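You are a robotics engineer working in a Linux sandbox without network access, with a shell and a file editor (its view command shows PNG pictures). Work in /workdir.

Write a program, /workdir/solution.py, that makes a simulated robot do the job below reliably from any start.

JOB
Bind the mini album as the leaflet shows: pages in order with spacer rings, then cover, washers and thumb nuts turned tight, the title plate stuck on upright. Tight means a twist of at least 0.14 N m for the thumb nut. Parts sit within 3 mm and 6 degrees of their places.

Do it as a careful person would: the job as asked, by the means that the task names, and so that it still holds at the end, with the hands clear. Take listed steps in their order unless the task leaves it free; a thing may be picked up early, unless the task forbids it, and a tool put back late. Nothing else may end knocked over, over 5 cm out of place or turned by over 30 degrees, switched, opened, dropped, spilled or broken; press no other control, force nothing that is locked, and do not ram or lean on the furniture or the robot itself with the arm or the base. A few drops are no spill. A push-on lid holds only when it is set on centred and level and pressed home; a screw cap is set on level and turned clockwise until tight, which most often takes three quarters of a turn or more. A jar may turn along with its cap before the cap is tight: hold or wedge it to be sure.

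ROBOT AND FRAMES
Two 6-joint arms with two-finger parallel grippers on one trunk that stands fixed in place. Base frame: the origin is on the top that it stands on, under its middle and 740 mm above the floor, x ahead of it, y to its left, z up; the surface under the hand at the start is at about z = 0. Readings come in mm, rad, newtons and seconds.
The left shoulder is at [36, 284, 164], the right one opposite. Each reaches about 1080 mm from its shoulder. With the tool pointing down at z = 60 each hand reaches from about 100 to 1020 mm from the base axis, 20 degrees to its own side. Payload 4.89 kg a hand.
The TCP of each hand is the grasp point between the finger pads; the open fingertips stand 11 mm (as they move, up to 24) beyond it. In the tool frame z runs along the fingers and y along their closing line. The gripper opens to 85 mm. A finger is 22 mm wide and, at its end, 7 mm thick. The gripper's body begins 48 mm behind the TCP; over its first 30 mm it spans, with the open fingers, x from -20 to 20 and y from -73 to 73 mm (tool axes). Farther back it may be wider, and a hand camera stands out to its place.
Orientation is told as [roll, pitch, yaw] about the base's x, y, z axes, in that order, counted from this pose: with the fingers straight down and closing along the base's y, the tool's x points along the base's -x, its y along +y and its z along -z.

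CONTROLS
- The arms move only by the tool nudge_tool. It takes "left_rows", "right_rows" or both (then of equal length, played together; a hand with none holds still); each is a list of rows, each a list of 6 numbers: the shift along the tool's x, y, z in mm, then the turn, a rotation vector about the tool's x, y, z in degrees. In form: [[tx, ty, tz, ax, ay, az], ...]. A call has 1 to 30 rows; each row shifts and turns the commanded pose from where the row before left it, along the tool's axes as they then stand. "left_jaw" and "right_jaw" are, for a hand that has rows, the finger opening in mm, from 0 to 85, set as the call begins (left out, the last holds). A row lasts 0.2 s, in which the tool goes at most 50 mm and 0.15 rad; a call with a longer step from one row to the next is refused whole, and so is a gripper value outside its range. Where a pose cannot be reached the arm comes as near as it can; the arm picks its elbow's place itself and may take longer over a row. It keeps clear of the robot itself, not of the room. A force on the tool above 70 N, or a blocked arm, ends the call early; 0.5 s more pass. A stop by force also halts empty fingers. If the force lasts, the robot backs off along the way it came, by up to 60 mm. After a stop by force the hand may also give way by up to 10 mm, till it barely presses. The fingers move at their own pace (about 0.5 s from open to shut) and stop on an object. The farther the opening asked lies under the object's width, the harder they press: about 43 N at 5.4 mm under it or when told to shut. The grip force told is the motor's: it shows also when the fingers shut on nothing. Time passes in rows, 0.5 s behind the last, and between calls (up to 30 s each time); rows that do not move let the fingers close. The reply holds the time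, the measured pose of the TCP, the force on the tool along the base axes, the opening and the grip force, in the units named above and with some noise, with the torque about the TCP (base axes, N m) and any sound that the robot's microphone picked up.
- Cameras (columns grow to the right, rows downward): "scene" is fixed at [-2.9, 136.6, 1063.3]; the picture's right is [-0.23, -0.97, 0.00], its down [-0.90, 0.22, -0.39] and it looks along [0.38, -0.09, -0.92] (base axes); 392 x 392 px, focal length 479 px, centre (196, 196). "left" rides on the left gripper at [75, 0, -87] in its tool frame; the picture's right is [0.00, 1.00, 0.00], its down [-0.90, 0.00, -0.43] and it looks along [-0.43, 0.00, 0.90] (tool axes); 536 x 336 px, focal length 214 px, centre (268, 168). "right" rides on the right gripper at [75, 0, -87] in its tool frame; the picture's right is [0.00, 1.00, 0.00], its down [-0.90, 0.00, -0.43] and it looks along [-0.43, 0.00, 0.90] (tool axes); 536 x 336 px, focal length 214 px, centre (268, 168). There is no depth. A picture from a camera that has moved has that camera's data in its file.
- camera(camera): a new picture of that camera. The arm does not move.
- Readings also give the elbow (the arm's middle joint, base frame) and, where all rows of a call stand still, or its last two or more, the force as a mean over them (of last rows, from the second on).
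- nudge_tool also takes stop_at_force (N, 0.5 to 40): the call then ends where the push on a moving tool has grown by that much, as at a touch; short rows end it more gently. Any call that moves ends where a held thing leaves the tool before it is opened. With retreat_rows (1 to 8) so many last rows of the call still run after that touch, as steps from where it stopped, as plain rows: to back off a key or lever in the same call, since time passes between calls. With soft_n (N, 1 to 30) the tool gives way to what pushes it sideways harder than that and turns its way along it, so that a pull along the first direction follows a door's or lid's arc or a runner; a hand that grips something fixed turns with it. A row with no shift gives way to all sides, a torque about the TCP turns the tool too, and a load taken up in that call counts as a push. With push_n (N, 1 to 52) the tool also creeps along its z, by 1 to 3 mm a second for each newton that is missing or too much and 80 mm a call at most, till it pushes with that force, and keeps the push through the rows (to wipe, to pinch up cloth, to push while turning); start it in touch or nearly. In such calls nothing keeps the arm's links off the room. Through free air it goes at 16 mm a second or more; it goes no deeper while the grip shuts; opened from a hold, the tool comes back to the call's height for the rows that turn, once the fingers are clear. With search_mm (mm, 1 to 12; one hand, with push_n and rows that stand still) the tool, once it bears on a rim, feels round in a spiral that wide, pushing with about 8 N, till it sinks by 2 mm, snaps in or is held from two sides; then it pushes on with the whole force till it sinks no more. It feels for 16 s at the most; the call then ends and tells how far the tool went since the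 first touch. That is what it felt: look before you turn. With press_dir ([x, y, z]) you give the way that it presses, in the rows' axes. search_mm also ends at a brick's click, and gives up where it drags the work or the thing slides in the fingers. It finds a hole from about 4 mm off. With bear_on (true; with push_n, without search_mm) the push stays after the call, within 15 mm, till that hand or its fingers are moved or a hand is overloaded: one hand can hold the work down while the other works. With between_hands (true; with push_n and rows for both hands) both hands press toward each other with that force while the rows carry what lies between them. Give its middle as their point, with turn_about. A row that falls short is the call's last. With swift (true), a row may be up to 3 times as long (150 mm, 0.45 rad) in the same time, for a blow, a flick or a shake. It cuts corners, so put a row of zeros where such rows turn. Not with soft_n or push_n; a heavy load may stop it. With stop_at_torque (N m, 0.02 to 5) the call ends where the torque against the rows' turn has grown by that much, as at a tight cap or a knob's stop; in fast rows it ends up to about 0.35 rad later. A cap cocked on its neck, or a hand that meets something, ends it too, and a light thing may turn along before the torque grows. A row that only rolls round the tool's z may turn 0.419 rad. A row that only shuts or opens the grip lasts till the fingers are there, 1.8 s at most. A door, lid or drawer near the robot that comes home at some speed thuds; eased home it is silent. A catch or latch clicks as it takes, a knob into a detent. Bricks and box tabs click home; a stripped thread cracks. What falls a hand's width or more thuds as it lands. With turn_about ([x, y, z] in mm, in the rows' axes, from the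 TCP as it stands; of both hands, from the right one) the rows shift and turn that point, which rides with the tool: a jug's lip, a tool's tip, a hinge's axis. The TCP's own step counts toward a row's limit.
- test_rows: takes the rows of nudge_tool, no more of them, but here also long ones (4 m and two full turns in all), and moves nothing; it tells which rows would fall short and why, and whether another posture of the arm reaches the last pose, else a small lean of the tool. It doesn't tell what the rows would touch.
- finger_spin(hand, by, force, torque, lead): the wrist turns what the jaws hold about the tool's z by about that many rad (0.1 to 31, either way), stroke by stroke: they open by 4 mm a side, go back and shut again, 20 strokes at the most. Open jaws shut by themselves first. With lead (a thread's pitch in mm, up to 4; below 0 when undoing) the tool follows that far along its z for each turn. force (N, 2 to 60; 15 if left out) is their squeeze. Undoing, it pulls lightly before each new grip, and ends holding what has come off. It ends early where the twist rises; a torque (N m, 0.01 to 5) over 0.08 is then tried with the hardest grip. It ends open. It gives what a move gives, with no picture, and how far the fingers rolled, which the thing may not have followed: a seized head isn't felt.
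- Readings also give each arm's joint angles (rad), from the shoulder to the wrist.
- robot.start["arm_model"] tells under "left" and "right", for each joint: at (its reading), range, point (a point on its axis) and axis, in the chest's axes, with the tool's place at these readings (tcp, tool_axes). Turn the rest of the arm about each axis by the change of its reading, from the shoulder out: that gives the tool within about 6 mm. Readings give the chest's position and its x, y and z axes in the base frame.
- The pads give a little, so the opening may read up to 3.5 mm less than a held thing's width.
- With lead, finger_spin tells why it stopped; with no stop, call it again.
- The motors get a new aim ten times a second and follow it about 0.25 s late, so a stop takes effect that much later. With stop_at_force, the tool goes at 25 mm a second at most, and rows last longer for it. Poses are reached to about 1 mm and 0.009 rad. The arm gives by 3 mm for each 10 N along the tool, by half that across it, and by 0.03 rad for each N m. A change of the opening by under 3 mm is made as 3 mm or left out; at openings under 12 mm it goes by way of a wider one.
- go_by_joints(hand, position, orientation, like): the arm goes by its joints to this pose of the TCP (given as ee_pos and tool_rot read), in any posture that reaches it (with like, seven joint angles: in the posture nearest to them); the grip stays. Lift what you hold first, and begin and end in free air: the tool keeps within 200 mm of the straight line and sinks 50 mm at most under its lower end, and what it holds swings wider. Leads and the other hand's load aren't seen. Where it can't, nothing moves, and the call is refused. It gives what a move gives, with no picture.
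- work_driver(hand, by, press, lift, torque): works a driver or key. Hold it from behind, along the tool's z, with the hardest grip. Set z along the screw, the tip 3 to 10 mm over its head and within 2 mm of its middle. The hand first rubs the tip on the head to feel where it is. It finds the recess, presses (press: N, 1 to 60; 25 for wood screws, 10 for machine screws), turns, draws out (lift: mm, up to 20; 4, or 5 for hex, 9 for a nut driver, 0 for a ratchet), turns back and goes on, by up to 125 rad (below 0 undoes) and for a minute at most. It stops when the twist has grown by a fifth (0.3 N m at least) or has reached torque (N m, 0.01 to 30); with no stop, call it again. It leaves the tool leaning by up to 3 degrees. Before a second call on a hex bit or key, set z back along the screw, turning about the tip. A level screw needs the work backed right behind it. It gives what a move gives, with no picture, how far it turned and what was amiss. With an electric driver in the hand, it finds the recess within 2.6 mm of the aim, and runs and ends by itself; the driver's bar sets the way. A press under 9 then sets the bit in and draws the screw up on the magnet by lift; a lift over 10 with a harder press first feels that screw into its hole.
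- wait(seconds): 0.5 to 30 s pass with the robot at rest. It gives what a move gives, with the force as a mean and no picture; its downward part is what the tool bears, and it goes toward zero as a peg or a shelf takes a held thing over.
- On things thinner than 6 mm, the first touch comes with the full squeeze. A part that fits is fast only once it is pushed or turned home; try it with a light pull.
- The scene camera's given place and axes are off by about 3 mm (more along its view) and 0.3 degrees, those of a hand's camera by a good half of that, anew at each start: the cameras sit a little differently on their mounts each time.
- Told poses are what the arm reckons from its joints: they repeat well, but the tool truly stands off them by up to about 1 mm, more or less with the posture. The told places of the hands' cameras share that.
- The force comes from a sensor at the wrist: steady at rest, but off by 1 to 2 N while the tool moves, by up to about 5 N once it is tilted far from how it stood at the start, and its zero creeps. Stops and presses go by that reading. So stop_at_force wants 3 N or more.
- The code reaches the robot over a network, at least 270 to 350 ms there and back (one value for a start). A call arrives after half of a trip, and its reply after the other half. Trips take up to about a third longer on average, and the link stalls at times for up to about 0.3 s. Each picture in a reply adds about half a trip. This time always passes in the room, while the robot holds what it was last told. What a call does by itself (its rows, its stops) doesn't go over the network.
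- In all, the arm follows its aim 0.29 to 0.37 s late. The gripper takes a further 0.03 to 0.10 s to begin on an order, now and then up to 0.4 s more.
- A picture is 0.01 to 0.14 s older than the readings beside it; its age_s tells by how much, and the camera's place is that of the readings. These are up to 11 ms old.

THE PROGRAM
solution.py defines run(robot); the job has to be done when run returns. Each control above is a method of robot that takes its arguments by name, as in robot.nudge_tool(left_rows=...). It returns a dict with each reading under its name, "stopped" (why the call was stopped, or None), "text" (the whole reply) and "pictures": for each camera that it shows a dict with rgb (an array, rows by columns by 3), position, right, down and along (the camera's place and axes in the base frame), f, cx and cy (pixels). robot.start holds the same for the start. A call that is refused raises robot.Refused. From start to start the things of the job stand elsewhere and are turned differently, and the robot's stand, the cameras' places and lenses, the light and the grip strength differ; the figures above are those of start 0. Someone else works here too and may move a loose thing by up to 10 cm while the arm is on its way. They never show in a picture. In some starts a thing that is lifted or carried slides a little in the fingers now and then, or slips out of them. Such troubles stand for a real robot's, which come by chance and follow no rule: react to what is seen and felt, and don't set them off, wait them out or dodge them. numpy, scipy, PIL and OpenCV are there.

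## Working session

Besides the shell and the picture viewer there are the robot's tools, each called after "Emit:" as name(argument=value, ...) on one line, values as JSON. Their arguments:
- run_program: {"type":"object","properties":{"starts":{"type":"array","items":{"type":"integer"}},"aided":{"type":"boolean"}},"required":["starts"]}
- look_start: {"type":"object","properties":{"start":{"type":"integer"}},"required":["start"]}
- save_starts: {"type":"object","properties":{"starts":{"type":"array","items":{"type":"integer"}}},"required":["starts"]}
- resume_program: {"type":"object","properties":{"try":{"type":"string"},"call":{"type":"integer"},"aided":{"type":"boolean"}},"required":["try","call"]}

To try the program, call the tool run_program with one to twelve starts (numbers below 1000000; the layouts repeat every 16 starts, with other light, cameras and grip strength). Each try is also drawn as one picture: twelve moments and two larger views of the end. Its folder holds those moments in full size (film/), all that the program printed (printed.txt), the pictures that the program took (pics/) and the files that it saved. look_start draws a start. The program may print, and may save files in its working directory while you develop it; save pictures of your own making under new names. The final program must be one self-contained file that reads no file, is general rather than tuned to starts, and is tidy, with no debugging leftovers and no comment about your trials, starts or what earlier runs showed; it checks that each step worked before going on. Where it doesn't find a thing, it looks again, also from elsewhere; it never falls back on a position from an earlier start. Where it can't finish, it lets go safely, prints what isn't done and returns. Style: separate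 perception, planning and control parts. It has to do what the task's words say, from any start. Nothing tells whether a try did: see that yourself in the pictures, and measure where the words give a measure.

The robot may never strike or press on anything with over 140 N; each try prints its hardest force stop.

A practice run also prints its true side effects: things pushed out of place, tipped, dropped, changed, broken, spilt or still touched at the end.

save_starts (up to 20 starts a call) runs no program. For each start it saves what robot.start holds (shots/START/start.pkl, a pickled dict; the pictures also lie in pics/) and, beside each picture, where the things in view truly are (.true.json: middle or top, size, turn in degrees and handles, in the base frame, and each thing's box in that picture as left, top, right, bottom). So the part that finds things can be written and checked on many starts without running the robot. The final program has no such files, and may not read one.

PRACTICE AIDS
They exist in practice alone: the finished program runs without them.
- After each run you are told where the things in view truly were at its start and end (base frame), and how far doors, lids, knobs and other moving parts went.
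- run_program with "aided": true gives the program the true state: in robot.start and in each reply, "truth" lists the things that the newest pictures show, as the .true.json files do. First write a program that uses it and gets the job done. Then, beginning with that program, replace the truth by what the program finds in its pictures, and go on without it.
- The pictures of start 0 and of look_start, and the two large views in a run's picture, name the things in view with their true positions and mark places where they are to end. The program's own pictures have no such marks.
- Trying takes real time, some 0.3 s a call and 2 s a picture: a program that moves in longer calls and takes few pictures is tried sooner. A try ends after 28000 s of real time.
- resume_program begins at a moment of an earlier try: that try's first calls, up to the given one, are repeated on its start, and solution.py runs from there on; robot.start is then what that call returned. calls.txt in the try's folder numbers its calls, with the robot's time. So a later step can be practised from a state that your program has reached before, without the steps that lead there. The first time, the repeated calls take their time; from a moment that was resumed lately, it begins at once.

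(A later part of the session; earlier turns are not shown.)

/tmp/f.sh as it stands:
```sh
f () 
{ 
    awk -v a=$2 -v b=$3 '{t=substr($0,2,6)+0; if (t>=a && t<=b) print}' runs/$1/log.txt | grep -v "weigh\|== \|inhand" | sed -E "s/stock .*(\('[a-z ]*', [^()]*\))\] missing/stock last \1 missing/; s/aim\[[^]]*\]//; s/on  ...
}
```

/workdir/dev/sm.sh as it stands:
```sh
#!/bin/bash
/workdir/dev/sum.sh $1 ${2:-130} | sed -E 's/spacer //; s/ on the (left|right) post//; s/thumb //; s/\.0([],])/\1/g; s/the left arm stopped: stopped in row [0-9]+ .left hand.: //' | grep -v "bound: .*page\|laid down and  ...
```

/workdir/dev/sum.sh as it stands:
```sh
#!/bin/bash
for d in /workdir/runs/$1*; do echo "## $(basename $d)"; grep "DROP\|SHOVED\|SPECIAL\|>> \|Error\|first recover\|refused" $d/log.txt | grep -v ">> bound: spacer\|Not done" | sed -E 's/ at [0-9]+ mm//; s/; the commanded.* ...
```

```bash
cd /workdir && for s in 1101 1102 1105 1106; do dev/sm.sh 090_start$s 150; done; cat dev/small.py; cat /tmp/a0.txt /tmp/a1.txt
```

```text
## 090_start1101
[ 611.1] DROP ring 20 1 104 [([21, 1, 12], 0)]
[ 699] >> ring: it isn't where it was seen
[ 776.2] DROP ring 5 -42 104 []
[ 948.9] DROP washer 24 29 122 [([26, 29, 11], 0)]
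[1035.8] >> washer: it isn't where it was seen
[1048] SPECIAL Grasp 0 0 8
[1166.5] >> bound: washer
[1192.3] DROP washer -6 -37 104 [([-6, -36, 69], 39)]
[1305.5] >> bound: washer
[1332.2] DROP nut -3 38 104 [([-8, 27, 69], 90)]
[1437.7] >> nut: it isn't where it was seen
[1469.2] SPECIAL Grasp -60 18 7.0
[1601.3] >> nut: it isn't where it was seen
[1650.4] DROP nut 21 -3 122 [([-8, 27, 70], 90), ([21, -3, 15], 0)]
[1709.4] first recover the left arm stopped: it fell short
[1714.7] SPECIAL Grasp 0 -12 8
[1940.9] >> nut: it isn't where it was seen
[2255.9] >> bound: nut
[2344.2] SPECIAL Grasp 129 -12 8
[2444.1] DROP nut 11 -59 104 [([17, -63, 17], 23)]
[2531] >> nut: it isn't where it was seen
 (x9)
[2904.9] >> Stopped: the nut couldn't be bound
## 090_start1102
[ 620.5] SPECIAL Grasp 30 9 -8
[ 713.5] DROP ring 0 45 104 [([-2, 88, 11], 180)]
[ 819.9] SPECIAL Grasp 0 -18 -2.0
[ 912.1] DROP ring 20 24 122 [([20, 24, 11], 0)]
[ 962.9] SPECIAL Grasp 0 -9 8
[1072] SHOVED [256. 87. 34.] [231. 73. 34.] 30 0
[1225.2] DROP washer -4 49 122 [([69, 126, 19], 0), ([-5, 49, 69], 39)]
[1287.7] >> washer: the left arm stopped: it fell short
 (x2)
[1463.6] >> bound: washer
[1488.3] SHOVED [362. 146. 87.] [258. 146. 87.] 0 0
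[1629.9] >> Stopped: no loose washer is to be seen
## 090_start1105
[ 609.2] >> purple page: the held thing left the tool
[ 733.7] DROP ring -6 47 122 [([-30, 52, 52], 180)]
[ 881.2] DROP ring 18 5 104 [([19, 5, 12], 0)]
[ 935.8] SPECIAL Grasp 0 -9 8
[1122.5] DROP washer 22 0 122 [([68, 126, 18], 0), ([38, 2, 10], 180)]
[1212.2] >> bound: washer
[1239.2] DROP washer -15 -68 122 [([-16, -78, 12], 170)]
[1294.7] SPECIAL Grasp 90 0 -8
[1415.5] >> bound: washer
[1442.7] DROP nut 22 -11 104 []
[1497.3] SPECIAL Grasp 0 -12 8
[1596.8] DROP nut -19 37 122 []
[1869.4] >> bound: nut
[1896] DROP nut 21 24 104 []
[1951] SPECIAL Grasp 0 -12 8
[2051.7] DROP nut 22 -27 122 []
[2107.1] SPECIAL Grasp 0 -12 8
[2122.9] >> nut: the held thing left the tool
[2183.9] SPECIAL Grasp 120 35 7.0
[2333.8] >> nut: it isn't where it was seen
[2463] SPECIAL Grasp 0 35 2.0
[2617.2] >> nut: it isn't where it was seen
[2650.2] SPECIAL Grasp 3 12 -8
[2963.7] >> bound: nut
[3001.1] DROP title plate -24 -3 104 [([-23, -3, 62], 0)]
[3102.7] >> title plate: it has shifted in the fingers
 (x2)
[3291.2] SHOVED [365. 122. 88.] [364. 18. 88.] 89 0
[3508.2] >> title plate: it isn't where it was seen
 (x6)
[4010.3] >> Stopped: the title plate couldn't be bound
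## 090_start1106
[ 655.8] DROP ring -19 65 104 [([-17, 73, 14], 163)]
[ 750.9] >> ring: it isn't where it was seen
[ 765.7] SPECIAL Grasp 90 0 6.5
[ 904.4] SPECIAL Grasp -90 18 2.0
[ 913.3] >> ring: the fingers didn't close on it
[ 972.5] SPECIAL Grasp -120 18 2.0
[1069.4] DROP ring 19 12 104 [([20, 12, 12], 0)]
[1123.2] SPECIAL Grasp 0 -9 8
[1303.4] DROP washer -7 61 122 [([-7, 60, 61], 0)]
[1375.4] >> washer: it has left the fingers
[1456.3] >> washer: the fingers met something on their way down
[1495.9] >> washer: the left arm stopped: it fell short
[1548.6] >> bound: washer
[1644.6] >> washer: the left arm stopped: it fell short
[1717.5] SPECIAL Grasp 15 0 -8
[1817.5] DROP washer 22 3 122 [([22, 3, 11], 180)]
[1883] SHOVED [373. 63. 34.] [373. 167. 34.] 0 0
[1947.9] SHOVED [373. 119. 34.] [373. 15. 34.] 0 0
[2009.5] SHOVED [373. 62. 34.] [373. 166. 34.] 0 0
[2073.9] SHOVED [374. 70. 34.] [374. 174. 34.] 0 0
[2139] SHOVED [373. 83. 34.] [373. 187. 34.] 0 0
[2203.3] SHOVED [373. 136. 34.] [373. 32. 34.] 0 0
[2264.5] SHOVED [373. 75. 34.] [373. 179. 34.] 0 0
[2328.9] SHOVED [373. 85. 34.] [373. 189. 34.] 0 0
[2392.8] SHOVED [373. 138. 34.] [373. 34. 34.] 0 0
[2427.4] >> Stopped: the washer couldn't be bound

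import random as _random
_DROPS = {'spacer ring': 1, 'washer': 1, 'thumb nut': 2, 'title plate': 1}
_put_on, _bind2 = Job.put_on, Job.bind
class _Dropped(Exception): pass
def _dropping(j, step):
    arm = j.arm; kind = step.kind
    if 'rng' not in _J: _J['rng'] = _random.Random(int(abs(arm.robot.start['left_ee_pos'][0] * 977)) + _J.get('call0', 0)); _J['done'] = {}
    rng = _J['rng']; n = _J['done'].get(id(step), 0)
    if n < _DROPS.get(kind.name, 0) and step.seat.p[2] > 40:
        _J['done'][id(step)] = n + 1
        goal = (j.album @ step.seat @ j.grasp.hold.inv()).at_height(TRAVEL_HEIGHT)
        j.travel(goal)
        r, u = kind.size[0] / 2, rng.random()
        x, y = 9.5 + r + rng.uniform(0, 3) if u < 0.35 else -48.5 - r - rng.uniform(0, 3), rng.uniform(-35, 35)
        if u > 0.45 or kind is PLATE:
            a, d = rng.uniform(0, 6.3), rng.choice((3, 5, 8, 20, 30)); x, y = step.seat.p[0] + d * math.cos(a), step.seat.p[1] + d * math.sin(a)
        pose = (j.album @ Pose((x, y, 0)) @ j.grasp.hold.inv()).at_height(rng.choice((104, TRAVEL_HEIGHT)))
        j.travel(pose)
        arm.set_jaw(kind.grip_width + 8); arm.set_jaw(kind.grip_width - 3)
        arm.move(pose.at_height(TRAVEL_HEIGHT), goal + (60, 0, 60), jaw=60)
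        v = arm.look(); arm.move(goal, jaw=5)
        LOG('DROP', step, round(x), round(y), round(pose.p[2]), [(j.album.inv()(t['centre']).round().tolist(), t['tilt']) for t in v.truth if kind.name[-4:] in t['name'] and 3 < apart(t['centre'], j.album((0, 42, 0))) < 130 and apart(t['centre'], j.album((0, -42, 0))) > 3])
        raise _Dropped()
    return _put_on(j, step)
def _bind3(j, step):
    again = False
    while True:
        try:
            if again:
                try:
                    if j.recover(step): return
                except Mishap as m: LOG('first recover', m)
            return _bind2(j, step)
        except _Dropped: again = True
Job.put_on, Job.bind = _dropping, _bind3
def print(*a):
    LOG('>>', *a)
    if str(a[0]).startswith(('Stopped', 'The album')): _bi.print(*a)
_wrap(None, 'shove', lambda r, a, s, e: LOG('   SHOVED', s.p.round(), e.p.round(), round(s.yaw), round(180 - s.tilt), _state(a)))
_take = take
def take(a, g):
    if g.lean or abs(g.shift) > 4: LOG('   SPECIAL', type(g).__name__, round(g.yaw), g.lean, g.shift)
    return _take(a, g)
039_start19 OK ['green->yellow']
084_start1093 OK ['green->yellow']
039_start23 OK ['green->yellow']
079_start1086 OK ['green->yellow']
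084_start1092 OK ['green->yellow']
```

```bash
cd /workdir && cat src/e_control.py; sed -n 1,130p src/a_head.py | grep -n "def \|^[A-Z_]* =" 
```

```text
# ======================================================================================
# Control: one arm
# ======================================================================================

STILL = [0.0] * 6
MOST_ROWS = 30
ROOMY_X = 540.0     # a hand that is nearer than this has free air over it
GIVE = 0.25         # mm that the arm yields along the tool for each newton


class Mishap(Exception):
    """Something went wrong that another attempt may mend."""


class Arm:
    """Moves an arm through poses of the base frame, keeping track of its commanded pose."""

    def __init__(self, robot, side):
        self.robot, self.side, self.reply = robot, side, robot.start
        self.aim = self.pose
        self.calibration = Calibration()

    def reading(self, name):
        return self.reply[f"{self.side}_{name}"]

    @property
    def pose(self):
        R = Rotation.from_euler("xyz", self.reading("tool_rot")).as_matrix()
        return Pose(self.reading("ee_pos"), R @ FINGERS_DOWN)

    @property
    def opening(self):
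        return self.reading("gripper_width")

    def look(self):
        picture = self.robot.camera(camera=self.side)["pictures"][self.side]
        return View(picture, self.pose.p, self.opening, self.calibration)

    def rows_along(self, path, step=45.0, swing=0.13):
        """Rows that lead through poses in straight lines; large turns go by way of yaw 0, not of 180."""
        rows, start = [], self.aim
        for goal in path:
            halfway = [tool((start.p + goal.p) / 2, (start.yaw + goal.yaw) / 2)] * (abs(start.yaw - goal.yaw) > 150)
            for end in halfway + [goal]:
                shift, twist = start.R.T @ (end.p - start.p), spin_vector(start.R.T @ end.R)
                count = math.ceil(max(np.linalg.norm(shift) / step, np.linalg.norm(twist) / swing) - 1e-6)
                rows += [np.r_[spin(twist * i / count).T @ shift / count, np.degrees(twist) / count].tolist()
                         for i in range(count)]
                start = end
        return rows or [STILL]

    def can_reach(self, *path):
        try:
            reply = self.robot.test_rows(**{f"{self.side}_rows": self.rows_along(path, 400, 1.5)})
        except self.robot.Refused:
            return False
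        return "every row is in reach" in reply["text"]

    def play(self, rows, jaw=None, **options):
        """Run rows; gives the reason if they were stopped."""
        if jaw is not None:
            options[f"{self.side}_jaw"] = float(np.clip(jaw, 0, 85))
        for n in range(0, len(rows), MOST_ROWS):
            self.reply = self.robot.nudge_tool(**{f"{self.side}_rows": rows[n:n + MOST_ROWS]}, **options)
            if self.reply["stopped"]:
                break
        return self.reply["stopped"]

    def give_up_move(self, reason):
        self.aim = self.pose
        raise Mishap(f"the {self.side} arm stopped: {reason}")

    def move(self, *path, jaw=None, step=45.0):
        """Go through poses where nothing is to be touched."""
        goal = path[-1]
        for way in (path, [goal]):
            stop = self.play(self.rows_along(way, step) + [STILL], jaw)
            error, twist = self.pose.p - goal.p, spin_vector(self.pose.R @ goal.R.T)
            miss = max(*abs(error), *abs(twist) * 100)
            if stop or not 3 < miss < 8 or np.linalg.norm(self.reading("ft_force")) > 7:
                break
            self.aim = self.pose
        if stop or miss > 3:
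            self.give_up_move(stop or "it fell short")
        gain = 0.2 * (np.linalg.norm(self.reading("ft_force")) < 2.5)
        self.aim = Pose(goal.p + gain * error, spin(gain * twist) @ goal.R)

    def feel(self, goal, step, force):
        """Go straight toward a pose, by steps that set the pace; tells whether something was touched."""
        stop = self.play(self.rows_along([goal], step), stop_at_force=force)
        if stop and "as much" not in stop:
            self.give_up_move(stop)
        self.aim = self.pose if stop else goal
        return bool(stop)

    def lower(self, z, step=0.6, force=3.0):
        """Feel down to a height; tells whether something was touched."""
        start = self.aim
        is_touching = z <= start.p[2] and self.feel(start.at_height(z), step, force)
        self.aim = start.at_height(self.aim.p[2])
        return is_touching

    def rise(self, z):
        """Get up to a height from a pose that may be close under the pinboard, or behind the leaflet's top."""
        for _ in range(4):
            if self.aim.p[0] < ROOMY_X or not self.feel(self.aim + (-45, 0, 0), 5, 5):
                break
            self.feel(self.aim + (3, 0, 15), 5, 5)
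        self.move(self.aim.at_height(max(z, self.aim.p[2])))

    def set_jaw(self, opening):
        if self.play([STILL] * 3, opening):
            self.aim = self.pose

    def push(self, rows, force):
        """Run rows that end where they began while bearing down with a force."""
        stop = self.play(rows, push_n=force)
        if stop:
            self.give_up_move(stop)
        self.aim = self.aim.at_height(self.pose.p[2] - GIVE * force)

    def bear_down(self, depth):
        """Press for a while by aiming under the surface that the tool touches; gives the force."""
        deep = self.aim + (0, 0, -depth)
        stop = self.play(self.rows_along([deep], 0.8) + [STILL] * 14)
        if stop:
            self.give_up_move(stop)
        self.aim = deep
        return self.reading("ft_force")[2]

    def weigh(self):
        """The downward force on the tool at rest."""
        self.play([STILL] * 4)
        return -self.reading("ft_force")[2]

    def grip_force(self, readings):
        forces = []
        for _ in range(readings):
            self.play([STILL])
            forces.append(self.reading("grip_force"))
        return np.mean(forces)

    def spin(self, pitch, home):
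        """Turn a nut clockwise stroke by stroke, then the open hand back to a pose; tells whether the twist rose."""
        self.reply = self.robot.finger_spin(hand=self.side, by=31, force=15, torque=0.2, lead=pitch)
        stop, wound = self.reply["stopped"], 90 - wrap(self.pose.yaw + 90)
        self.play([[0, 0, 0, 0, 0, -wound / 15]] * 15)
        self.aim = self.pose
        self.move(home)
        return bool(stop)


# ======================================================================================
# Control: handling the parts
# ======================================================================================

WIGGLE_RADII = (1.2, 1.6, 2.2, 2.8, 1.6, 3.4, 2.2, 1.2)
SEAT_LEEWAY = 1.1
BACKING_OFF = 25.0  # how far the hand draws back from what it has let go
ASTRIDE = 12.0      # opening at which the fingertips stand on either side of a post
THREAD_PITCH = 0.8
BEARING_TWIST, FINAL_TWIST = 0.16, 0.25     # N m
STICKING_DEPTH, LEAST_STICKING_FORCE = 7.0, 8.0


def is_gripping(arm, width, leeway=Grasp.leeway):
    return abs(arm.opening - width) < leeway


def take(arm, grasp):
    """Lower the open fingers around a part, close them and check that it is between them."""
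    pose, kind, width = grasp.pose, grasp.part.kind, grasp.width
    arm.move(grasp.backed_off(35), grasp.backed_off(kind.size[2] + 8))
    if arm.feel(pose, 2.0, 5) and arm.aim.p[2] > pose.p[2] + 1:
        raise Mishap("the fingers met something on their way down")
    if grasp.is_grazing:        # the fingers grow longer as they close
        arm.lower(pose.p[2] - 8)
        arm.move(arm.aim @ Pose((0, 0, tip_length(grasp.opening) - tip_length(width) + 0.2)))
    for squeeze in grasp.squeezes:
        if kind is PLATE:       # the jaw doesn't follow small changes
            arm.set_jaw(width + 4)
        arm.set_jaw(width - squeeze)
        if arm.grip_force(3 if kind is PLATE else 1) > kind.firm_grip:
            break
    if not is_gripping(arm, width, grasp.leeway):
        arm.set_jaw(grasp.opening)
        raise Mishap("the fingers didn't close on it")
    grasp.miss = pose.inv()(arm.pose.p) * (1, 0, 1)
    if grasp.is_grazing and grasp.part.is_level:
        grasp.miss[2] = lowest_point(pose, width) - grasp.part.heights[0]


def let_go(arm, width):
    """Open the fingers and draw them back as far as the arm can."""
    arm.set_jaw(width + 8)
    with contextlib.suppress(Mishap):
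        arm.move(arm.aim @ Pose((0, 0, -BACKING_OFF)))


def shove(arm, start, end):
    """Feel down with shut fingers and, unless they meet something, push along."""
    arm.set_jaw(0)
    arm.lower(start.p[2] + 10, step=2.5, force=5) or arm.lower(start.p[2], step=1.2)
    if arm.aim.p[2] < start.p[2] + 2 and end is not start:
        arm.feel(end, 4.0, 5)
        arm.move(arm.aim + 3 * unit(start.p - end.p))
    arm.move(arm.aim + (0, 0, 10), step=2.0)


def wiggle(arm, radius):
    """Circle under a light push, so that a part caught on a post's end or shoulder drops over it."""
    t = np.arange(21)
    spiral = np.minimum(t / 18 * radius, (20 - t) / 2)[:, None] * np.column_stack([np.cos(0.9 * t), np.sin(0.9 * t)])
    arm.push([[*shift, 0, 0, 0, 0] for shift in np.diff(spiral, axis=0).tolist()], 2.5)


def check_grip(arm, kind):
    if not is_gripping(arm, kind.grip_width):
        raise Mishap("it has left the fingers")


def slide_on(arm, kind, ledges, seat):
    """Lower the held part over the posts, past ledges that it may catch on, to its seat; all are TCP heights."""
    weight, leeway = arm.weigh(), SEAT_LEEWAY
    for radius in WIGGLE_RADII:
        any(arm.lower(z + 2.5, step=2.5, force=5) or arm.lower(z - 3.5) for z in (*ledges, seat))
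        check_grip(arm, kind)
        gap = arm.aim.p[2] - seat
        if gap < leeway:
            return
        leeway += 0.9 * (gap < 4)
        wiggle(arm, radius)
    caught = arm.aim
    arm.move(caught + (0, 0, 4))
    if arm.weigh() - weight < 0.8:
        raise Mishap("it doesn't slide down the posts")
    arm.lower(caught.p[2])      # the album hangs on it, so it has taken hold


def rub_down(arm, pose):
    """Rub down what has caught on a post, with the fingertips astride it; at a pose they meet it when it is seated."""
    for radius in WIGGLE_RADII[:3]:
        if not arm.lower(pose.p[2] - 1, step=1.2) or arm.aim.p[2] < pose.p[2] + SEAT_LEEWAY:
            return
        wiggle(arm, radius)


def twist(arm, pose, torque):
    """Grip a nut hard and give it one slow stroke; tells whether the twist rose to a torque."""
    arm.move(pose @ Pose(R=turn("z", -30)), jaw=NUT.grip_width + JAW_ROOM)
    arm.set_jaw(0)
    has_nut = is_gripping(arm, NUT.grip_width)
    stop = has_nut and arm.play([[0, 0, 0, 0, 0, 2.0]] * MOST_ROWS, stop_at_torque=torque)
    arm.aim = arm.pose
    arm.set_jaw(NUT.grip_width + JAW_ROOM)
    if not has_nut:
        raise Mishap("the nut isn't on its post")
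    return "torque grew" in (stop or "")


def tighten(arm, pose):
    """Turn a nut till it bears, and on to the final twist or as far as the pads hold; tells whether it bore."""
    if not any(twist(arm, pose, BEARING_TWIST) for _ in range(3)):
        return False
    twist(arm, pose, FINAL_TWIST)
    return True


def press_on(arm, point, yaw):
    """Press on a point with one corner of the shut fingertips, since a light part can cling to their flat ends."""
    tip, half, _, edge = finger_sections(0)[0]
    pose = tool(point, yaw, lean=20, roll=20) @ Pose((-half, edge, -tip))
    arm.move(pose + (0, 0, 15), jaw=0)
    is_pressed = arm.lower(pose.p[2] + 2, step=2.5) or arm.lower(pose.p[2] - 7)
    is_pressed = is_pressed and arm.bear_down(STICKING_DEPTH) > LEAST_STICKING_FORCE
    arm.move(pose + (0, 0, 3), step=1.0)
    if not is_pressed:
        raise Mishap("it wasn't felt under the fingertip")
28:    def __init__(self, p=(0, 0, 0), R=None):
32:    def __matmul__(self, other):
35:    def __add__(self, shift):
38:    def __call__(self, points):
41:    def inv(self):
44:    def at_height(self, z):
48:    def yaw(self):
53:    def tilt(self):
57:def turn(axis, degrees):
61:def spin(vector):
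65:def spin_vector(R):
69:def flat(p, yaw=0.0):
74:def wrap(degrees, period=360.0):
78:def unit(vectors):
82:def apart(a, b):
91:FINGERS_DOWN = np.diag([-1.0, 1.0, -1.0])
92:CAMERA_ON_TOOL = Pose((75, 0, -87), turn("y", -25.5) @ turn("z", 90))
93:PALM_ROW = 296                                  # the palm fills the picture below this row
94:CLEAR_GAZE = np.array([-0.14, 0.0, 0.99])       # middle of the view that the fingers leave free
95:ARM_BASE = np.array([60.0, 420.0, 164.0])       # of the left arm; the right one is its mirror image
99:def tool(p, yaw=0.0, lean=0.0, roll=0.0):
104:def arm_joints(side, pose):
120:def tip_length(jaw):
125:def finger_sections(jaw):
```

```bash
cd /workdir && . /tmp/f.sh; f 090_start1101 2440 2700 200; echo; f 090_start1101 1330 1700 200
```

```text
[2444.1] DROP thumb nut right 11 -59 104 [([17.0, -63.0, 17.0], 23)]
[2487.2] stock last (' nut', 405, -77, 14, 0.85, 0) missing []
[2491.9] seated #322 cover [370.13 -13.72 56.43] yaw -1.1 tilt 0 {'frame': 1.0, 'outline': 0.88} off [-0.11 0.08 -0.62] [('over', [370.0, -14.0, 57.0], -91.0, 0)]
[2495.8] again #323 thumb nut [404.66 -77.04 15.02] yaw 0.0 tilt 0 {'hole': 0.17, 'rim': 0.69} moved [-1.21 0.89 0.03] [(' nut', [405.0, -77.0, 16.0], 42.0, 23)]
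[2531.0] stock last (' nut', 405, -77, 14, 0.75, 0) missing []
[2531.0] >> thumb nut right: it isn't where it was seen
[2539.1] seated #332 cover [369.96 -13.68 56.38] yaw -1.2 tilt 0 {'frame': 1.0, 'outline': 0.87} off [-0.17 0.04 -0.67] [('over', [370.0, -14.0, 57.0], -91.0, 0)]
[2539.1] seated #332 cover [369.95 -13.68 56.39] yaw -1.2 tilt 0 {'frame': 1.0, 'outline': 0.87} off [-0.17 0.04 -0.66] [('over', [370.0, -14.0, 57.0], -91.0, 0)]
[2542.8] again #333 thumb nut [405.05 -77. 14.79] yaw 0.0 tilt 0 {'hole': 0.17, 'rim': 0.56} moved [-0.77 0.88 -0.03] [(' nut', [405.0, -77.0, 16.0], 42.0, 23)]
[2578.1] stock last (' nut', 405, -77, 14, 0.66, 0) missing []
[2578.1] >> thumb nut right: it isn't where it was seen
[2585.7] seated #342 cover [370.21 -13.83 56.45] yaw -1.2 tilt 0 {'frame': 1.0, 'outline': 0.89} off [ 0.26 -0.15 -0.6 ] [('over', [370.0, -14.0, 57.0], -91.0, 0)]
[2585.7] seated #342 cover [370.21 -13.83 56.46] yaw -1.2 tilt 0 {'frame': 1.0, 'outline': 0.89} off [ 0.26 -0.15 -0.59] [('over', [370.0, -14.0, 57.0], -91.0, 0)]
[2589.6] again #343 thumb nut [405.25 -77.55 13.95] yaw -0.0 tilt 0 {'hole': 0.42, 'rim': 0.62} moved [-0.41 0.26 -0.12] [(' nut', [405.0, -77.0, 16.0], 42.0, 23)]
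[2624.9] stock last (' nut', 405, -77, 13, 0.67, 0) missing []
[2624.9] >> thumb nut right: it isn't where it was seen
[2632.5] seated #352 cover [370.2 -13.76 56.49] yaw -1.2 tilt 0 {'frame': 1.0, 'outline': 0.89} off [-0.02 0.07 -0.56] [('over', [370.0, -14.0, 57.0], -91.0, 0)]
[2632.5] seated #352 cover [370.2 -13.76 56.5 ] yaw -1.2 tilt 0 {'frame': 1.0, 'outline': 0.89} off [-0.02 0.07 -0.55] [('over', [370.0, -14.0, 57.0], -91.0, 0)]
[2636.1] again #353 thumb nut [405.25 -77.46 13.69] yaw -0.0 tilt 0 {'hole': 0.25, 'rim': 0.62} moved [-0.37 0.27 -0.04] [(' nut', [405.0, -77.0, 16.0], 42.0, 23)]
[2671.3] stock last (' nut', 405, -77, 13, 0.68, 0) missing []
[2671.3] >> thumb nut right: it isn't where it was seen
[2678.9] seated #362 cover [370.2 -13.83 56.33] yaw -1.1 tilt 0 {'frame': 1.0, 'outline': 0.89} off [ 0. -0.07 -0.72] [('over', [370.0, -14.0, 57.0], -91.0, 0)]
[2682.5] again #363 thumb nut [405.08 -77.32 13.49] yaw 0.0 tilt 0 {'hole': 0.08, 'rim': 0.66} moved [-0.67 0.42 -0.03] [(' nut', [405.0, -77.0, 16.0], 42.0, 23)]

[1332.2] DROP thumb nut left -3 38 104 [([-8.0, 27.0, 69.0], 90)]
[1375.2] stock last (' nut', 382, 11, 68, 0.64, 91) missing []
[1389.5] seated #191 cover [370.41 -15.02 56.34] yaw 0.6 tilt 0 {'frame': 1.0, 'outline': 0.9} off [-0.02 -0.17 -0.71] [('over', [371.0, -16.0, 57.0], -89.0, 0)]
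[1397.4] again #192 thumb nut [381.64 12.18 69.69] yaw 48.6 tilt 91 {'hole': 0.33, 'rim': 0.7} moved [-0.7 0.19 1. ] [(' nut', [382.0, 12.0, 69.0], 9.0, 90)]
[1399.5] again #193 thumb nut [382.4 12.61 67.42] yaw 47.9 tilt 91 {'hole': 0.21, 'rim': 0.7} moved [ 0.76 0.43 -2.27] [(' nut', [382.0, 12.0, 69.0], 9.0, 90)]
[1437.7] stock last (' nut', 542, 228, 5, 0.9, 0) missing ['thumb nut']
[1437.7] >> thumb nut left: it isn't where it was seen
[1462.5] seated #203 cover [370.49 -14.93 56.18] yaw 0.6 tilt 0 {'frame': 1.0, 'outline': 0.91} off [ 0.08 0.09 -0.87] [('over', [371.0, -16.0, 57.0], -89.0, 0)]
[1467.2] again #204 thumb nut [543.12 228.4 5.45] yaw 0.0 tilt 0 {'hole': 1.0, 'rim': 0.94} moved [ 0.22 -0.25 -0.18] []
[1469.2] again #205 thumb nut [543.1 228.26 5.43] yaw 0.0 tilt 0 {'hole': 1.0, 'rim': 0.86} moved [-0.02 -0.14 -0.03] []
[1469.2] SPECIAL Grasp -60 18 7.0
[1477.4] took thumb nut shift 7.0 l p[543.5 228. 28.1] yaw -59.8 F[-0.6, 0.1, 0.9] Tz -0.01 w 20.8 g 22.5 want [543.14 228.18 27.81]
[1477.4] >> thumb nut left: it has to be laid down and taken anew
[1535.3] stock last (' nut', 382, 11, 68, 0.66, 91) missing []
[1556.5] seated #215 cover [370.53 -14.84 56.1 ] yaw 0.6 tilt 0 {'frame': 1.0, 'outline': 0.9} off [ 0.03 0.09 -0.95] [('over', [371.0, -16.0, 57.0], -89.0, 0)]
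[1563.1] again #216 thumb nut [381.54 12.18 69.33] yaw 48.0 tilt 91 {'hole': 0.25, 'rim': 0.74} moved [-0.8 0.33 0.69] [(' nut', [382.0, 12.0, 69.0], 9.0, 90)]
[1601.3] stock last (' nut', 282, -24, 13, 1.0, 0) missing ['thumb nut']
[1601.3] >> thumb nut left: it isn't where it was seen
[1624.0] seated #226 cover [370.42 -15.02 56.29] yaw 0.6 tilt 0 {'frame': 1.0, 'outline': 0.92} off [-0.11 -0.18 -0.76] [('over', [371.0, -16.0, 57.0], -89.0, 0)]
[1628.3] again #227 thumb nut [282.62 -24.71 13.52] yaw 0.0 tilt 0 {'hole': 1.0, 'rim': 1.0} moved [-0.1 0.03 0.09] [(' nut', [283.0, -26.0, 14.0], -115.0, 0)]
[1630.5] again #228 thumb nut [282.61 -24.7 13.54] yaw -0.0 tilt 0 {'hole': 1.0, 'rim': 0.98} moved [-0.01 0. 0.01] [(' nut', [283.0, -26.0, 14.0], -115.0, 0)]
[1638.7] took thumb nut shift 0 l p[282.8 -24.9 35.1] yaw 0.1 F[-0.3, 0.5, 0.6] Tz 0.0 w 20.8 g 21.3 want [282.61 -24.7 34.84]
[1644.5] text l p[411.3 -17.5 121.9] yaw 0.6 F[-0.7, 0.3, -0.5] Tz -0.01 w 28.5 g 0.0 ['heard: thud']
[1650.4] DROP thumb nut left 21 -3 122 [([-8.0, 27.0, 70.0], 90), ([21.0, -3.0, 15.0], 0)]
[1693.4] stock last (' nut', 411, -17, 13, 0.98, 0) missing ['thumb nut']
```

```bash
cd /workdir && cat /tmp/a0.txt /tmp/a1.txt; for r in runs/051* runs/069* runs/087*; do n=$(grep -v "^bound\|The album is" $r/printed.txt | sed -E 's/ on the (left|right) post//; s/ at [0-9]+ mm//; s/the left arm stopped: stopped in row [0-9]+ .left hand.: //' | cut -c1-70 | head -4 | tr '\n' '|'); [ -n "$n" ] && echo "$(basename $r): $n"; done; grep -h "held thing left" runs/0[5-9]*/printed.txt runs/0[5-9]*/log.txt 2>/dev/null | sed -E 's/^\[.*>> //; s/ on the.*//; s/ at [0-9]+ mm.*//' | sort | uniq -c
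```

```text
039_start19 OK ['green->yellow']
084_start1093 OK ['green->yellow']
039_start23 OK ['green->yellow']
079_start1086 OK ['green->yellow']
084_start1092 OK ['green->yellow']
051_start49: spacer ring: it isn't where it was seen|
051_start50: spacer ring: it has to be laid down and taken anew|
051_start51: Stopped: the right arm stopped: stopped in row 2 (right hand): the for|Not done: orange page; spacer ring at 15 mm; spacer ring on the right |
051_start53: spacer ring: it has to be laid down and taken anew|spacer ring: it has to be laid down and taken anew|
051_start54: spacer ring: it has to be laid down and taken anew|title plate: it has shifted in the fingers|title plate: it wasn't felt under the fingertip|
051_start56: spacer ring: it has to be laid down and taken anew|spacer ring: it isn't where it was seen|spacer ring: it isn't where it was seen|title plate: it wasn't felt under the fingertip|
051_start57: spacer ring: it isn't where it was seen|spacer ring: it has to be laid down and taken anew|thumb nut: it has to be laid down and taken anew|
051_start58: purple page: it doesn't slide down the posts|
051_start59: spacer ring: it has to be laid down and taken anew|
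069_start61: thumb nut: it has to be laid down and taken anew|
069_start62: purple page: the held thing left the tool; the commanded pose is now t|purple page: neither hand can get at it|purple page: neither hand can get at it|purple page: neither hand can get at it|
069_start63: spacer ring: it has to be laid down and taken anew|spacer ring: it has to be laid down and taken anew|thumb nut: it has to be laid down and taken anew|thumb nut: it isn't where it was seen|
069_start64: washer: the fingers didn't close on it|
069_start66: spacer ring: the fingers didn't close on it|
069_start67: orange page: the held thing left the tool; the commanded pose is now t|spacer ring: it isn't where it was seen|
069_start69: spacer ring: it has to be laid down and taken anew|spacer ring: it has to be laid down and taken anew|
069_start70: purple page: the held thing left the tool; the commanded pose is now t|purple page: neither hand can get at it|purple page: neither hand can get at it|purple page: neither hand can get at it|
087_start72: spacer ring: it has to be laid down and taken anew|spacer ring: it isn't where it was seen|
087_start73: spacer ring: it isn't where it was seen|spacer ring: it has to be laid down and taken anew|thumb nut: it has to be laid down and taken anew|
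087_start74: spacer ring: it has shifted in the fingers|
087_start75: spacer ring: it isn't where it was seen|spacer ring: it has to be laid down and taken anew|spacer ring: the held thing left the tool; the commanded pose is now t|spacer ring: it has to be laid down and taken anew|
087_start76: spacer ring: the fingers didn't close on it|
087_start77: thumb nut: it has to be laid down and taken anew|title plate: it has shifted in the fingers|Trying again, as it wasn't felt under the fingertip|title plate: it has shifted in the fingers|
087_start78: spacer ring: it isn't where it was seen|spacer ring: it has to be laid down and taken anew|spacer ring: it has to be laid down and taken anew|
087_start79: spacer ring: it has to be laid down and taken anew|spacer ring: it has to be laid down and taken anew|thumb nut: it has to be laid down and taken anew|thumb nut: it has shifted in the fingers|
087_start80: spacer ring: it isn't where it was seen|
087_start82: spacer ring: it isn't where it was seen|green page: it has left the fingers|spacer ring: it has to be laid down and taken anew|
      1 [  97.9]    text l p[ 314.3 -170.1  122.1] aim[ 314.82 -220.37   44.87] yaw -90.1 F[-0.1, -0.2, 0.3] Tz 0.0 w 4.9 g 0.1 ['stopped in row 4 (left hand): the held thing left the tool; the commanded pose is now the measured one']
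      1 [  99.9]    text l p[315.5  21.6 121.9] aim[ 314.89 -169.8    45.75] yaw -89.9 F[0.2, 0.6, -0.3] Tz 0.0 w 4.8 g 0.0 ['stopped in row 7 (left hand): the held thing left the tool; the commanded pose is now the measured one']
      1 [ 105.0]    text l p[314.9  83.1 121.9] aim[ 315.3  -169.76   45.39] yaw -89.9 F[-0.1, 0.7, -0.1] Tz -0.01 w 4.8 g 0.0 ['stopped in row 9 (left hand): the held thing left the tool; the commanded pose is now the measured one']
      1 [ 120.5]    text l p[315.5  35.1 122.3] aim[ 315.55 -220.23   45.52] yaw -89.6 F[0.4, -0.4, -0.6] Tz -0.02 w 4.8 g 0.1 ['stopped in row 9 (left hand): the held thing left the tool; the commanded pose is now the measured one']
      1 [ 178.3]    text l p[348.3  91.4 121.8] aim[335.69  96.56  39.15] yaw 80.6 F[0.4, -0.1, 0.1] Tz 0.01 w 3.5 g 0.0 ['stopped in row 4 (left hand): the held thing left the tool; the commanded pose is now the measured one']
      1 [ 238.1]    text l p[356.5  89.2 121.9] aim[340.15  97.39  38.72] yaw 84.6 F[-0.1, 0.3, -0.4] Tz 0.0 w 3.5 g 0.1 ['heard: thud', 'stopped in row 5 (left hand): the held thing left the tool; the commanded pose is now the measured one']
      1 [ 297.0]    text r p[365.6  86.   58. ] aim[365.59  85.96  79.78] yaw 89.9 F[1.2, -0.1, 0.4] Tz 0.01 w 4.1 g 0.0 ['stopped in row 10 (right hand): the held thing left the tool; the commanded pose is now the measured one']
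      1 [ 299.1]    text l p[356.6  89.8 122. ] aim[347.68  94.83  39.11] yaw 82.0 F[-0.2, 0.0, 0.4] Tz 0.01 w 4.8 g 0.0 ['stopped in row 4 (left hand): the held thing left the tool; the commanded pose is now the measured one']
      1 [ 364.4]    text l p[365.   84.9 121.6] aim[352.3   97.03  38.46] yaw 90.3 F[-0.1, -0.3, 0.1] Tz 0.02 w 3.5 g 0.0 ['heard: thud, thud, thud', 'stopped in row 6 (left hand): the held thing left the tool; the commanded pose is now the measured one']
      1 [ 391.8]    text l p[315.2  85.5 121.8] aim[196.09   0.95  36.52] yaw 89.7 F[-0.1, 0.2, 0.2] Tz 0.03 w 4.1 g 0.1 ['stopped in row 16 (left hand): the held thing left the tool; the commanded pose is now the measured one']
      1 [ 396.2]    text r p[314.1  35.6 122.7] aim[210.08 290.52  45.17] yaw 90.0 F[-0.4, 0.4, -0.7] Tz -0.01 w 4.4 g 0.1 ['stopped in row 10 (right hand): the held thing left the tool; the commanded pose is now the measured one']
      1 [ 403.5]    text r p[194.8 -67.3 119.1] aim[314.1  35.6 122.7] yaw 0.9 F[0.1, -0.1, -0.7] Tz 0.01 w 4.4 g 0.0 ['stopped in row 14 (right hand): the held thing left the tool; the commanded pose is now the measured one']
      1 [ 403.5] first recover the right arm stopped: stopped in row 14 (right hand): the held thing left the tool; the commanded pose is now the measured one
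      1 [ 424.6]    text l p[315.8  34.4 121.9] aim[414.67 290.24  45.43] yaw 89.9 F[-0.5, -0.1, -0.5] Tz 0.01 w 4.8 g 0.0 ['stopped in row 10 (left hand): the held thing left the tool; the commanded pose is now the measured one']
      1 [ 426.1]    text l p[365.1  84.9 122.6] aim[347.68  80.52  37.99] yaw 90.2 F[0.5, -0.2, 0.2] Tz 0.01 w 4.8 g 0.0 ['heard: thud, thud', 'stopped in row 5 (left hand): the held thing left the tool; the commanded pose is now the measured one']
      1 [ 486.4]    text l p[365.5  84.4 122. ] aim[348.45  77.09  38.92] yaw 90.1 F[0.2, -0.4, -0.2] Tz 0.0 w 4.8 g 0.0 ['heard: thud, thud', 'stopped in row 5 (left hand): the held thing left the tool; the commanded pose is now the measured one']
      1 [ 545.8]    text l p[357.4  82.5 122.2] aim[345.73  79.25  38.49] yaw 87.0 F[0.0, -0.3, 0.0] Tz 0.01 w 3.5 g 0.1 ['stopped in row 4 (left hand): the held thing left the tool; the commanded pose is now the measured one']
      1 [ 549.4]    text l p[364.8  35.8 122.2] aim[ 259.3  -220.43   43.48] yaw -89.8 F[0.6, 0.4, -0.2] Tz 0.01 w 3.3 g 0.1 ['stopped in row 10 (left hand): the held thing left the tool; the commanded pose is now the measured one']
      1 [ 605.3]    text l p[358.1  82.4 121.8] aim[346.08  78.27  39.36] yaw 87.1 F[-0.3, 0.0, -0.3] Tz 0.01 w 4.8 g 0.0 ['stopped in row 4 (left hand): the held thing left the tool; the commanded pose is now the measured one']
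      1 [ 609.2]    text l p[323.8 -16.3 122.4] aim[ 259.7  -170.55   44.89] yaw -90.5 F[-0.3, 0.4, 0.4] Tz -0.02 w 3.3 g 0.1 ['stopped in row 7 (left hand): the held thing left the tool; the commanded pose is now the measured one']
      1 [ 615.6]    text l p[314.6  80.7 122.3] aim[ 210.42 -169.51   44.1 ] yaw -87.8 F[0.6, 0.8, 0.3] Tz 0.0 w 3.4 g 0.1 ['stopped in row 10 (left hand): the held thing left the tool; the commanded pose is now the measured one']
      1 [ 665.3]    text l p[363.   84.2 122.3] aim[348.92  78.34  38.93] yaw 89.0 F[0.5, 0.0, -0.2] Tz 0.01 w 4.0 g 0.0 ['heard: thud', 'stopped in row 4 (left hand): the held thing left the tool; the commanded pose is now the measured one']
      1 [ 671.7]    text l p[390.4 277.4 122.7] aim[414.38 340.71  45.14] yaw 90.0 F[1.8, 0.5, 0.4] Tz 0.03 w 3.1 g 0.1 ['stopped in row 4 (left hand): the held thing left the tool; the commanded pose is now the measured one']
      1 [ 856.1]    text l p[392.2 130.1 122.2] aim[460.27 210.09  38.74] yaw 0.0 F[-0.1, 0.0, 0.2] Tz 0.01 w 4.8 g 0.2 ['heard: thud', 'stopped in row 6 (left hand): the held thing left the tool; the commanded pose is now the measured one']
      1 [ 910.4]    text l p[ 149.5 -197.9   36.1] aim[ 149.3  -197.68   36.  ] yaw -90.0 F[0.3, 0.2, 1.5] Tz -0.01 w 0.0 g 33.0 ['stopped in row 3 (left hand): the held thing left the tool; the commanded pose is now the measured one']
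      1 [ 989.2]    text l p[261.7  28.8 122. ] aim[209.04  24.47  37.15] yaw 90.3 F[1.1, 0.2, 0.3] Tz 0.01 w 4.1 g 0.1 ['stopped in row 4 (left hand): the held thing left the tool; the commanded pose is now the measured one']
      1 [1120.6]    text l p[314.7  84.1 122.3] aim[ 210.28 -169.82   45.31] yaw -90.5 F[-1.1, -0.1, 0.0] Tz 0.03 w 4.5 g 0.1 ['stopped in row 10 (left hand): the held thing left the tool; the commanded pose is now the measured one']
      1 [1195.7]    text l p[314.   85.7 122.3] aim[254.91  83.18  43.13] yaw -90.4 F[0.9, -0.2, 0.3] Tz -0.03 w 4.1 g 0.0 ['stopped in row 9 (left hand): the held thing left the tool; the commanded pose is now the measured one']
      1 [1265.0]    text l p[372.   85.9 122.1] aim[264.92  75.04  27.69] yaw 90.1 F[-0.7, -1.0, 0.8] Tz -0.03 w 51.3 g 0.1 ['stopped in row 7 (left hand): the held thing left the tool; the commanded pose is now the measured one']
      1 [1279.6]    text l p[263.9  -6.7 121. ] aim[ 487.   -224.01   28.  ] yaw 3.8 F[0.2, -0.2, 0.3] Tz 0.0 w 0.0 g 29.0 ['heard: thud', 'stopped in row 12 (left hand): the held thing left the tool; the commanded pose is now the measured one']
      1 [1281.1]    text l p[305.3 155.  130.3] aim[315.67  84.51 121.92] yaw 106.2 F[-0.2, -0.2, 0.5] Tz -0.01 w 3.5 g 0.1 ['stopped in row 4 (left hand): the held thing left the tool; the commanded pose is now the measured one']
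      1 [1328.2]    text l p[263.2  81.5 121.4] aim[208.62  76.67  36.43] yaw 89.6 F[0.9, -0.3, 0.7] Tz -0.02 w 3.7 g 0.1 ['stopped in row 4 (left hand): the held thing left the tool; the commanded pose is now the measured one']
      1 [1366.3]    text l p[208.6  73.2 122. ] aim[156.43  92.07  36.71] yaw 28.0 F[0.7, 0.3, -0.1] Tz 0.02 w 4.9 g 0.1 ['stopped in row 7 (left hand): the held thing left the tool; the commanded pose is now the measured one']
      1 [1378.7]    text l p[298.6  28.1  81.7] aim[298.58  28.19  82.05] yaw 0.1 F[1.4, 1.0, 1.2] Tz 0.0 w 4.0 g 0.0 ['stopped in row 3 (left hand): the held thing left the tool; the commanded pose is now the measured one']
      1 [1464.4]    text l p[ 442.7 -108.1  161.8] aim[ 442.15 -107.93   30.97] yaw -92.0 F[-0.1, 2.5, 1.0] Tz -0.07 w 48.0 g 0.0 ['stopped in row 4 (left hand): the held thing left the tool; the commanded pose is now the measured one']
      1 [1563.6]    text l p[396.6 146.5 104.7] aim[390.63 127.25 122.  ] yaw -0.1 F[-0.4, 0.0, 0.0] Tz -0.01 w 3.6 g 0.1 ['stopped in row 3 (left hand): the held thing left the tool; the commanded pose is now the measured one']
      1 [1599.0]    text r p[237.4  76.2  51.4] aim[237.01  76.33  60.27] yaw 0.1 F[0.4, 0.3, 0.2] Tz 0.0 w 0.0 g 28.5 ['stopped in row 11 (right hand): the held thing left the tool; the commanded pose is now the measured one']
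      1 [1605.7]    text l p[339.5  42.9 122.3] aim[370.96  47.74  31.87] yaw -0.0 F[0.9, 0.6, -0.4] Tz -0.01 w 4.9 g 0.1 ['stopped in row 4 (left hand): the held thing left the tool; the commanded pose is now the measured one']
      1 [1672.4]    text l p[317.7  38.5 122.5] aim[371.15  48.62  31.79] yaw -0.0 F[-0.1, -1.2, -0.6] Tz 0.01 w 4.9 g 0.1 ['stopped in row 5 (left hand): the held thing left the tool; the commanded pose is now the measured one']
      1 [1707.5]    text l p[391.3 -95.9 122.5] aim[ 420.44 -168.93   32.33] yaw -90.3 F[0.7, -0.4, 1.4] Tz -0.03 w 54.4 g 0.3 ['stopped in row 5 (left hand): the held thing left the tool; the commanded pose is now the measured one']
      1 [1740.2]    text l p[ 279.7 -126.6  171.9] aim[ 279.27 -126.03   30.81] yaw -94.5 F[-1.0, 3.5, 4.5] Tz -0.15 w 47.9 g 0.0 ['stopped in row 4 (left hand): the held thing left the tool; the commanded pose is now the measured one']
      1 [1764.9]    text l p[320.2  86.3 122. ] aim[ 430.32 -155.89   32.27] yaw 89.8 F[0.7, -1.2, 0.4] Tz -0.02 w 51.3 g 0.0 ['stopped in row 9 (left hand): the held thing left the tool; the commanded pose is now the measured one']
      1 [1817.0]    text l p[ 271.6 -131.9  161.6] aim[ 271.7  -131.58   30.21] yaw -99.0 F[-0.6, 3.5, 4.1] Tz -0.13 w 47.9 g 0.0 ['stopped in row 4 (left hand): the held thing left the tool; the commanded pose is now the measured one']
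      1 [1878.7]    text l p[393.8 124.9 123.8] aim[118.81 176.57  26.17] yaw -3.7 F[-1.1, 1.2, -0.1] Tz 0.04 w 0.0 g 22.1 ['stopped in row 11 (left hand): the held thing left the tool; the commanded pose is now the measured one']
      1 [1973.3]    text l p[369.4  84.3 122.1] aim[264.69  41.33  27.41] yaw 90.0 F[-1.1, 1.1, 0.6] Tz 0.0 w 52.0 g 0.0 ['stopped in row 7 (left hand): the held thing left the tool; the commanded pose is now the measured one']
      1 [2122.9]    text l p[364.6  67.3 121.8] aim[432.48  60.71  37.28] yaw 0.2 F[-0.3, 1.2, -0.3] Tz -0.01 w 0.0 g 24.9 ['stopped in row 5 (left hand): the held thing left the tool; the commanded pose is now the measured one']
      1 [2369.4]    text l p[261.6  75.  121.6] aim[257.09  75.26  35.36] yaw -0.2 F[-0.8, 0.5, 0.0] Tz -0.02 w 0.0 g 21.8 ['stopped in row 5 (left hand): the held thing left the tool; the commanded pose is now the measured one']
      1 [2709.6]    text l p[292.5 128.5 122.4] aim[276.14 180.25  27.53] yaw 85.0 F[-0.2, 1.1, -0.2] Tz 0.02 w 53.2 g 0.0 ['stopped in row 5 (left hand): the held thing left the tool; the commanded pose is now the measured one']
      1 [3074.1]    text r p[ 609.5 -171.4  122.7] aim[ 632.92 -171.3    27.81] yaw 89.7 F[4.3, -0.9, 0.6] Tz 0.2 w 0.0 g 23.7 ['stopped in row 4 (right hand): the held thing left the tool; the commanded pose is now the measured one']
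      5 cover
      3 green page
     15 orange page
     11 purple page
      4 spacer ring
      5 thumb nut
      5 washer
      6 yellow page
```

```bash
cd /workdir && cat /tmp/a0.txt /tmp/a1.txt | tail -8; pgrep -f t37 | wc -l; sed -n 118,130p src/a_head.py; cat dev/t35.py; cat dev/t34.py | head -20; . /tmp/f.sh; f 090_start1105 2990 3520 190
```

```text
039_start19 OK ['green->yellow']
084_start1093 OK ['green->yellow']
039_start23 OK ['green->yellow']
079_start1086 OK ['green->yellow']
084_start1092 OK ['green->yellow']
1


def tip_length(jaw):
    """How far the fingertips stand beyond the TCP at an opening."""
    return float(np.interp(jaw, [0, 16, 24, 40, 57, 70, 85], [24.1, 24.5, 24.1, 22.6, 19.8, 16.3, 11]))


def finger_sections(jaw):
    """Cross sections of one finger from tip to palm: (z, half width in x, inner y, outer y)."""
    tip, face = tip_length(jaw), jaw / 2
    return [(tip, 11, face, face + 7.5), (tip - 16, 11, face, face + 8), (tip - 20, 11, face, face + 15),
            (tip - 38, 12, face, face + 25), (tip - 48, 19, face * 0.9, face + 33),
            (-80, 20, 8, max(face + 33, 68))]
__name__='x';exec(open('/workdir/dev/t34.py').read())
import sys
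half=int(sys.argv[1])
def places(rx,ry):
    for y in (-60,-46,-25,0,25,46,60): yield f'b{y}',(320.5+28.5+rx+0.3+3*(abs(abs(y)-46)<8+ry*0.5)*2,35+y)
    for y in (-25,0,46): yield f'f{y}',(320.5-28.5-rx-0.3-6*(y==46),35+y)
    for x in (0,19): yield f'e{x}',(320.5+x,35+68+ry+0.3)
cases=[('ring',RING,12,np.eye(3)),('ringx',RING,12,turn('y',90)),('ringy',RING,12,turn('x',90)),('wash1',WASHER,14,np.eye(3)),('wash2',WASHER,15,np.eye(3)),
 ('nut',NUT,17,np.eye(3)),('nutflip',NUT,17,turn('x',180)),('nutx',NUT,17,turn('y',90)),('nuty',NUT,17,turn('x',90)),('plate',PLATE,18,np.eye(3))]
for name,kind,upto,R in cases[half::2]:
    L,album=world(upto=upto);out=[]
    ext=abs(R)@np.array(kind.size)/2
    for tag,(x,y) in places(ext[0],ext[1]):
        part=Sighting(kind,Pose((x,y,8+ext[2]),R)@Pose((0,0,-kind.size[2]/2)))
        G=plan_grasps(L,part);out.append(f"{tag}:"+(f"G{G[0].lean:.0f}" if G else 'S' if plan_shoves(L,part) else '---'))
    print(name,*out,flush=True)
exec(open('/workdir/dev/lib2.py').read())
def world(B=(305,35),upto=17):
    L=Layout(flat((*B,0)));steps=leaflet_steps();album=L.bound[0].pose@steps[0].seat.inv()
    L.bound+=[Sighting(s.kind,album@s.seat) for s in steps[1:upto]]
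    return L,album
if __name__=='__main__':
  L,album=world();print(album.p,[str(s) for s in leaflet_steps()][15:18])
  for x,y in ((360.5,43),(362,43),(360.5,60),(366,80),(280,35),(321,113)):
    for flip in (0,1):
        p=flat((x,y,8),0);p=turned_over(NUT,p) if flip else p
        part=Sighting(NUT,p);t=time.time();G=plan_grasps(L,part);Sv=plan_shoves(L,part)
        print((x,y,flip),len(G),[(round(g.yaw),g.lean,float(g.shift)) for g in G[:4]],'shoves',len(Sv),[(s.p.round().tolist(),e.p.round().tolist()) for s,e in Sv[:1]],round(time.time()-t,1))
[3001.1] DROP title plate at 59 mm -24 -3 104 [([-23.0, -3.0, 62.0], 0)]
[3047.2] stock last ('late', 365, 81, 61, 0.9, 2) missing []
[3053.9] seated #375 cover [369.88 84.78 56.79] yaw -0.4 tilt 0 {'frame': 0.68, 'outline': 0.9} off [-0.12 0.08 -0.26] [('over', [370.0, 85.0, 57.0], -90.0, 0), ('late', [366.0, 82.0, 62.0],
[3059.0] again #376 title plate [365.26 81.68 61.66] yaw -0.1 tilt 3 {'label': 0.97} moved [-0.06 0.27 -0.15] [('over', [370.0, 85.0, 57.0], -90.0, 0), ('late', [366.0, 82.0, 62.0], -91.0, 0
[3061.1] again #377 title plate [365.34 80.33 64.91] yaw -0.1 tilt 7 {'label': 0.96} moved [ 0.07 -1.35 3.25] [('late', [366.0, 82.0, 62.0], -91.0, 0)]
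[3094.8] took title plate shift 0.0 l p[367.8 80.5 86.7] yaw 89.9 F[-0.2, 1.4, 0.0] Tz 0.0 w 20.4 g 0.0 want [368.02 80.43 87.45]
[3102.7] >> title plate at 59 mm: it has shifted in the fingers
[3153.9] stock last ('late', 364, 80, 64, 0.88, 0) missing []
[3161.0] seated #390 cover [370.07 84.59 56.83] yaw -0.4 tilt 0 {'frame': 0.62, 'outline': 0.89} off [ 0.2 -0.19 -0.22] [('over', [370.0, 85.0, 57.0], -90.0, 0), ('late', [364.0, 82.0, 62.0]
[3165.9] again #391 title plate [363.87 82.21 65.49] yaw -0.8 tilt 0 {'label': 0.88} moved [-1.01 1.53 0.55] [('late', [364.0, 82.0, 62.0], -90.0, 0)]
[3168.0] again #392 title plate [363.77 82.5 65.75] yaw -1.1 tilt 0 {'label': 0.93} moved [-0.1 0.29 0.27] [('late', [364.0, 82.0, 62.0], -90.0, 0)]
[3201.7] took title plate shift 0.0 l p[363.8 82.4 88.2] yaw -91.3 F[-0.5, 1.1, 0.0] Tz -0.04 w 21.1 g 0.1 want [363.77 82.5 88.45]
[3207.4] >> title plate at 59 mm: it has shifted in the fingers
[3258.6] stock last ('late', 364, 81, 65, 0.96, 0) missing []
[3264.4] seated #405 cover [370.01 84.7 56.75] yaw -0.5 tilt 0 {'frame': 0.63, 'outline': 0.9} off [-0.06 0.12 -0.3 ] [('over', [370.0, 85.0, 57.0], -90.0, 0), ('late', [364.0, 82.0, 62.0], 
[3264.4] seated #405 cover [370.01 84.71 56.75] yaw -0.5 tilt 0 {'frame': 0.63, 'outline': 0.9} off [-0.06 0.12 -0.3 ] [('over', [370.0, 85.0, 57.0], -90.0, 0), ('late', [364.0, 82.0, 62.0],
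[3291.2] SHOVED [365. 122. 88.] [364. 18. 88.] 89 0 l p[363.8 20.3 98.4] yaw 89.3 F[-0.7, 1.3, -1.4] Tz -0.06 w 0.0 g 21.7
[3330.9] stock [] missing ['title plate']
[3330.9] >> title plate at 59 mm: neither hand could get at it
[3339.3] seated #415 cover [369.87 84.68 56.85] yaw -0.4 tilt 0 {'frame': 1.0, 'outline': 0.89} off [-0.14 -0.02 -0.2 ] [('over', [370.0, 85.0, 57.0], -90.0, 0)]
[3397.0] stock [] missing ['title plate']
[3458.5] stock last ('late', 368, 334, 12, 0.56, 0) missing []
[3463.9] again #446 title plate [368.2 334.06 12.8 ] yaw 179.5 tilt 0 {'label': 0.52} moved [-0.35 -0.32 0.01] []
[3508.2] stock [] missing ['title plate']
[3508.2] >> title plate at 59 mm: it isn't where it was seen
```

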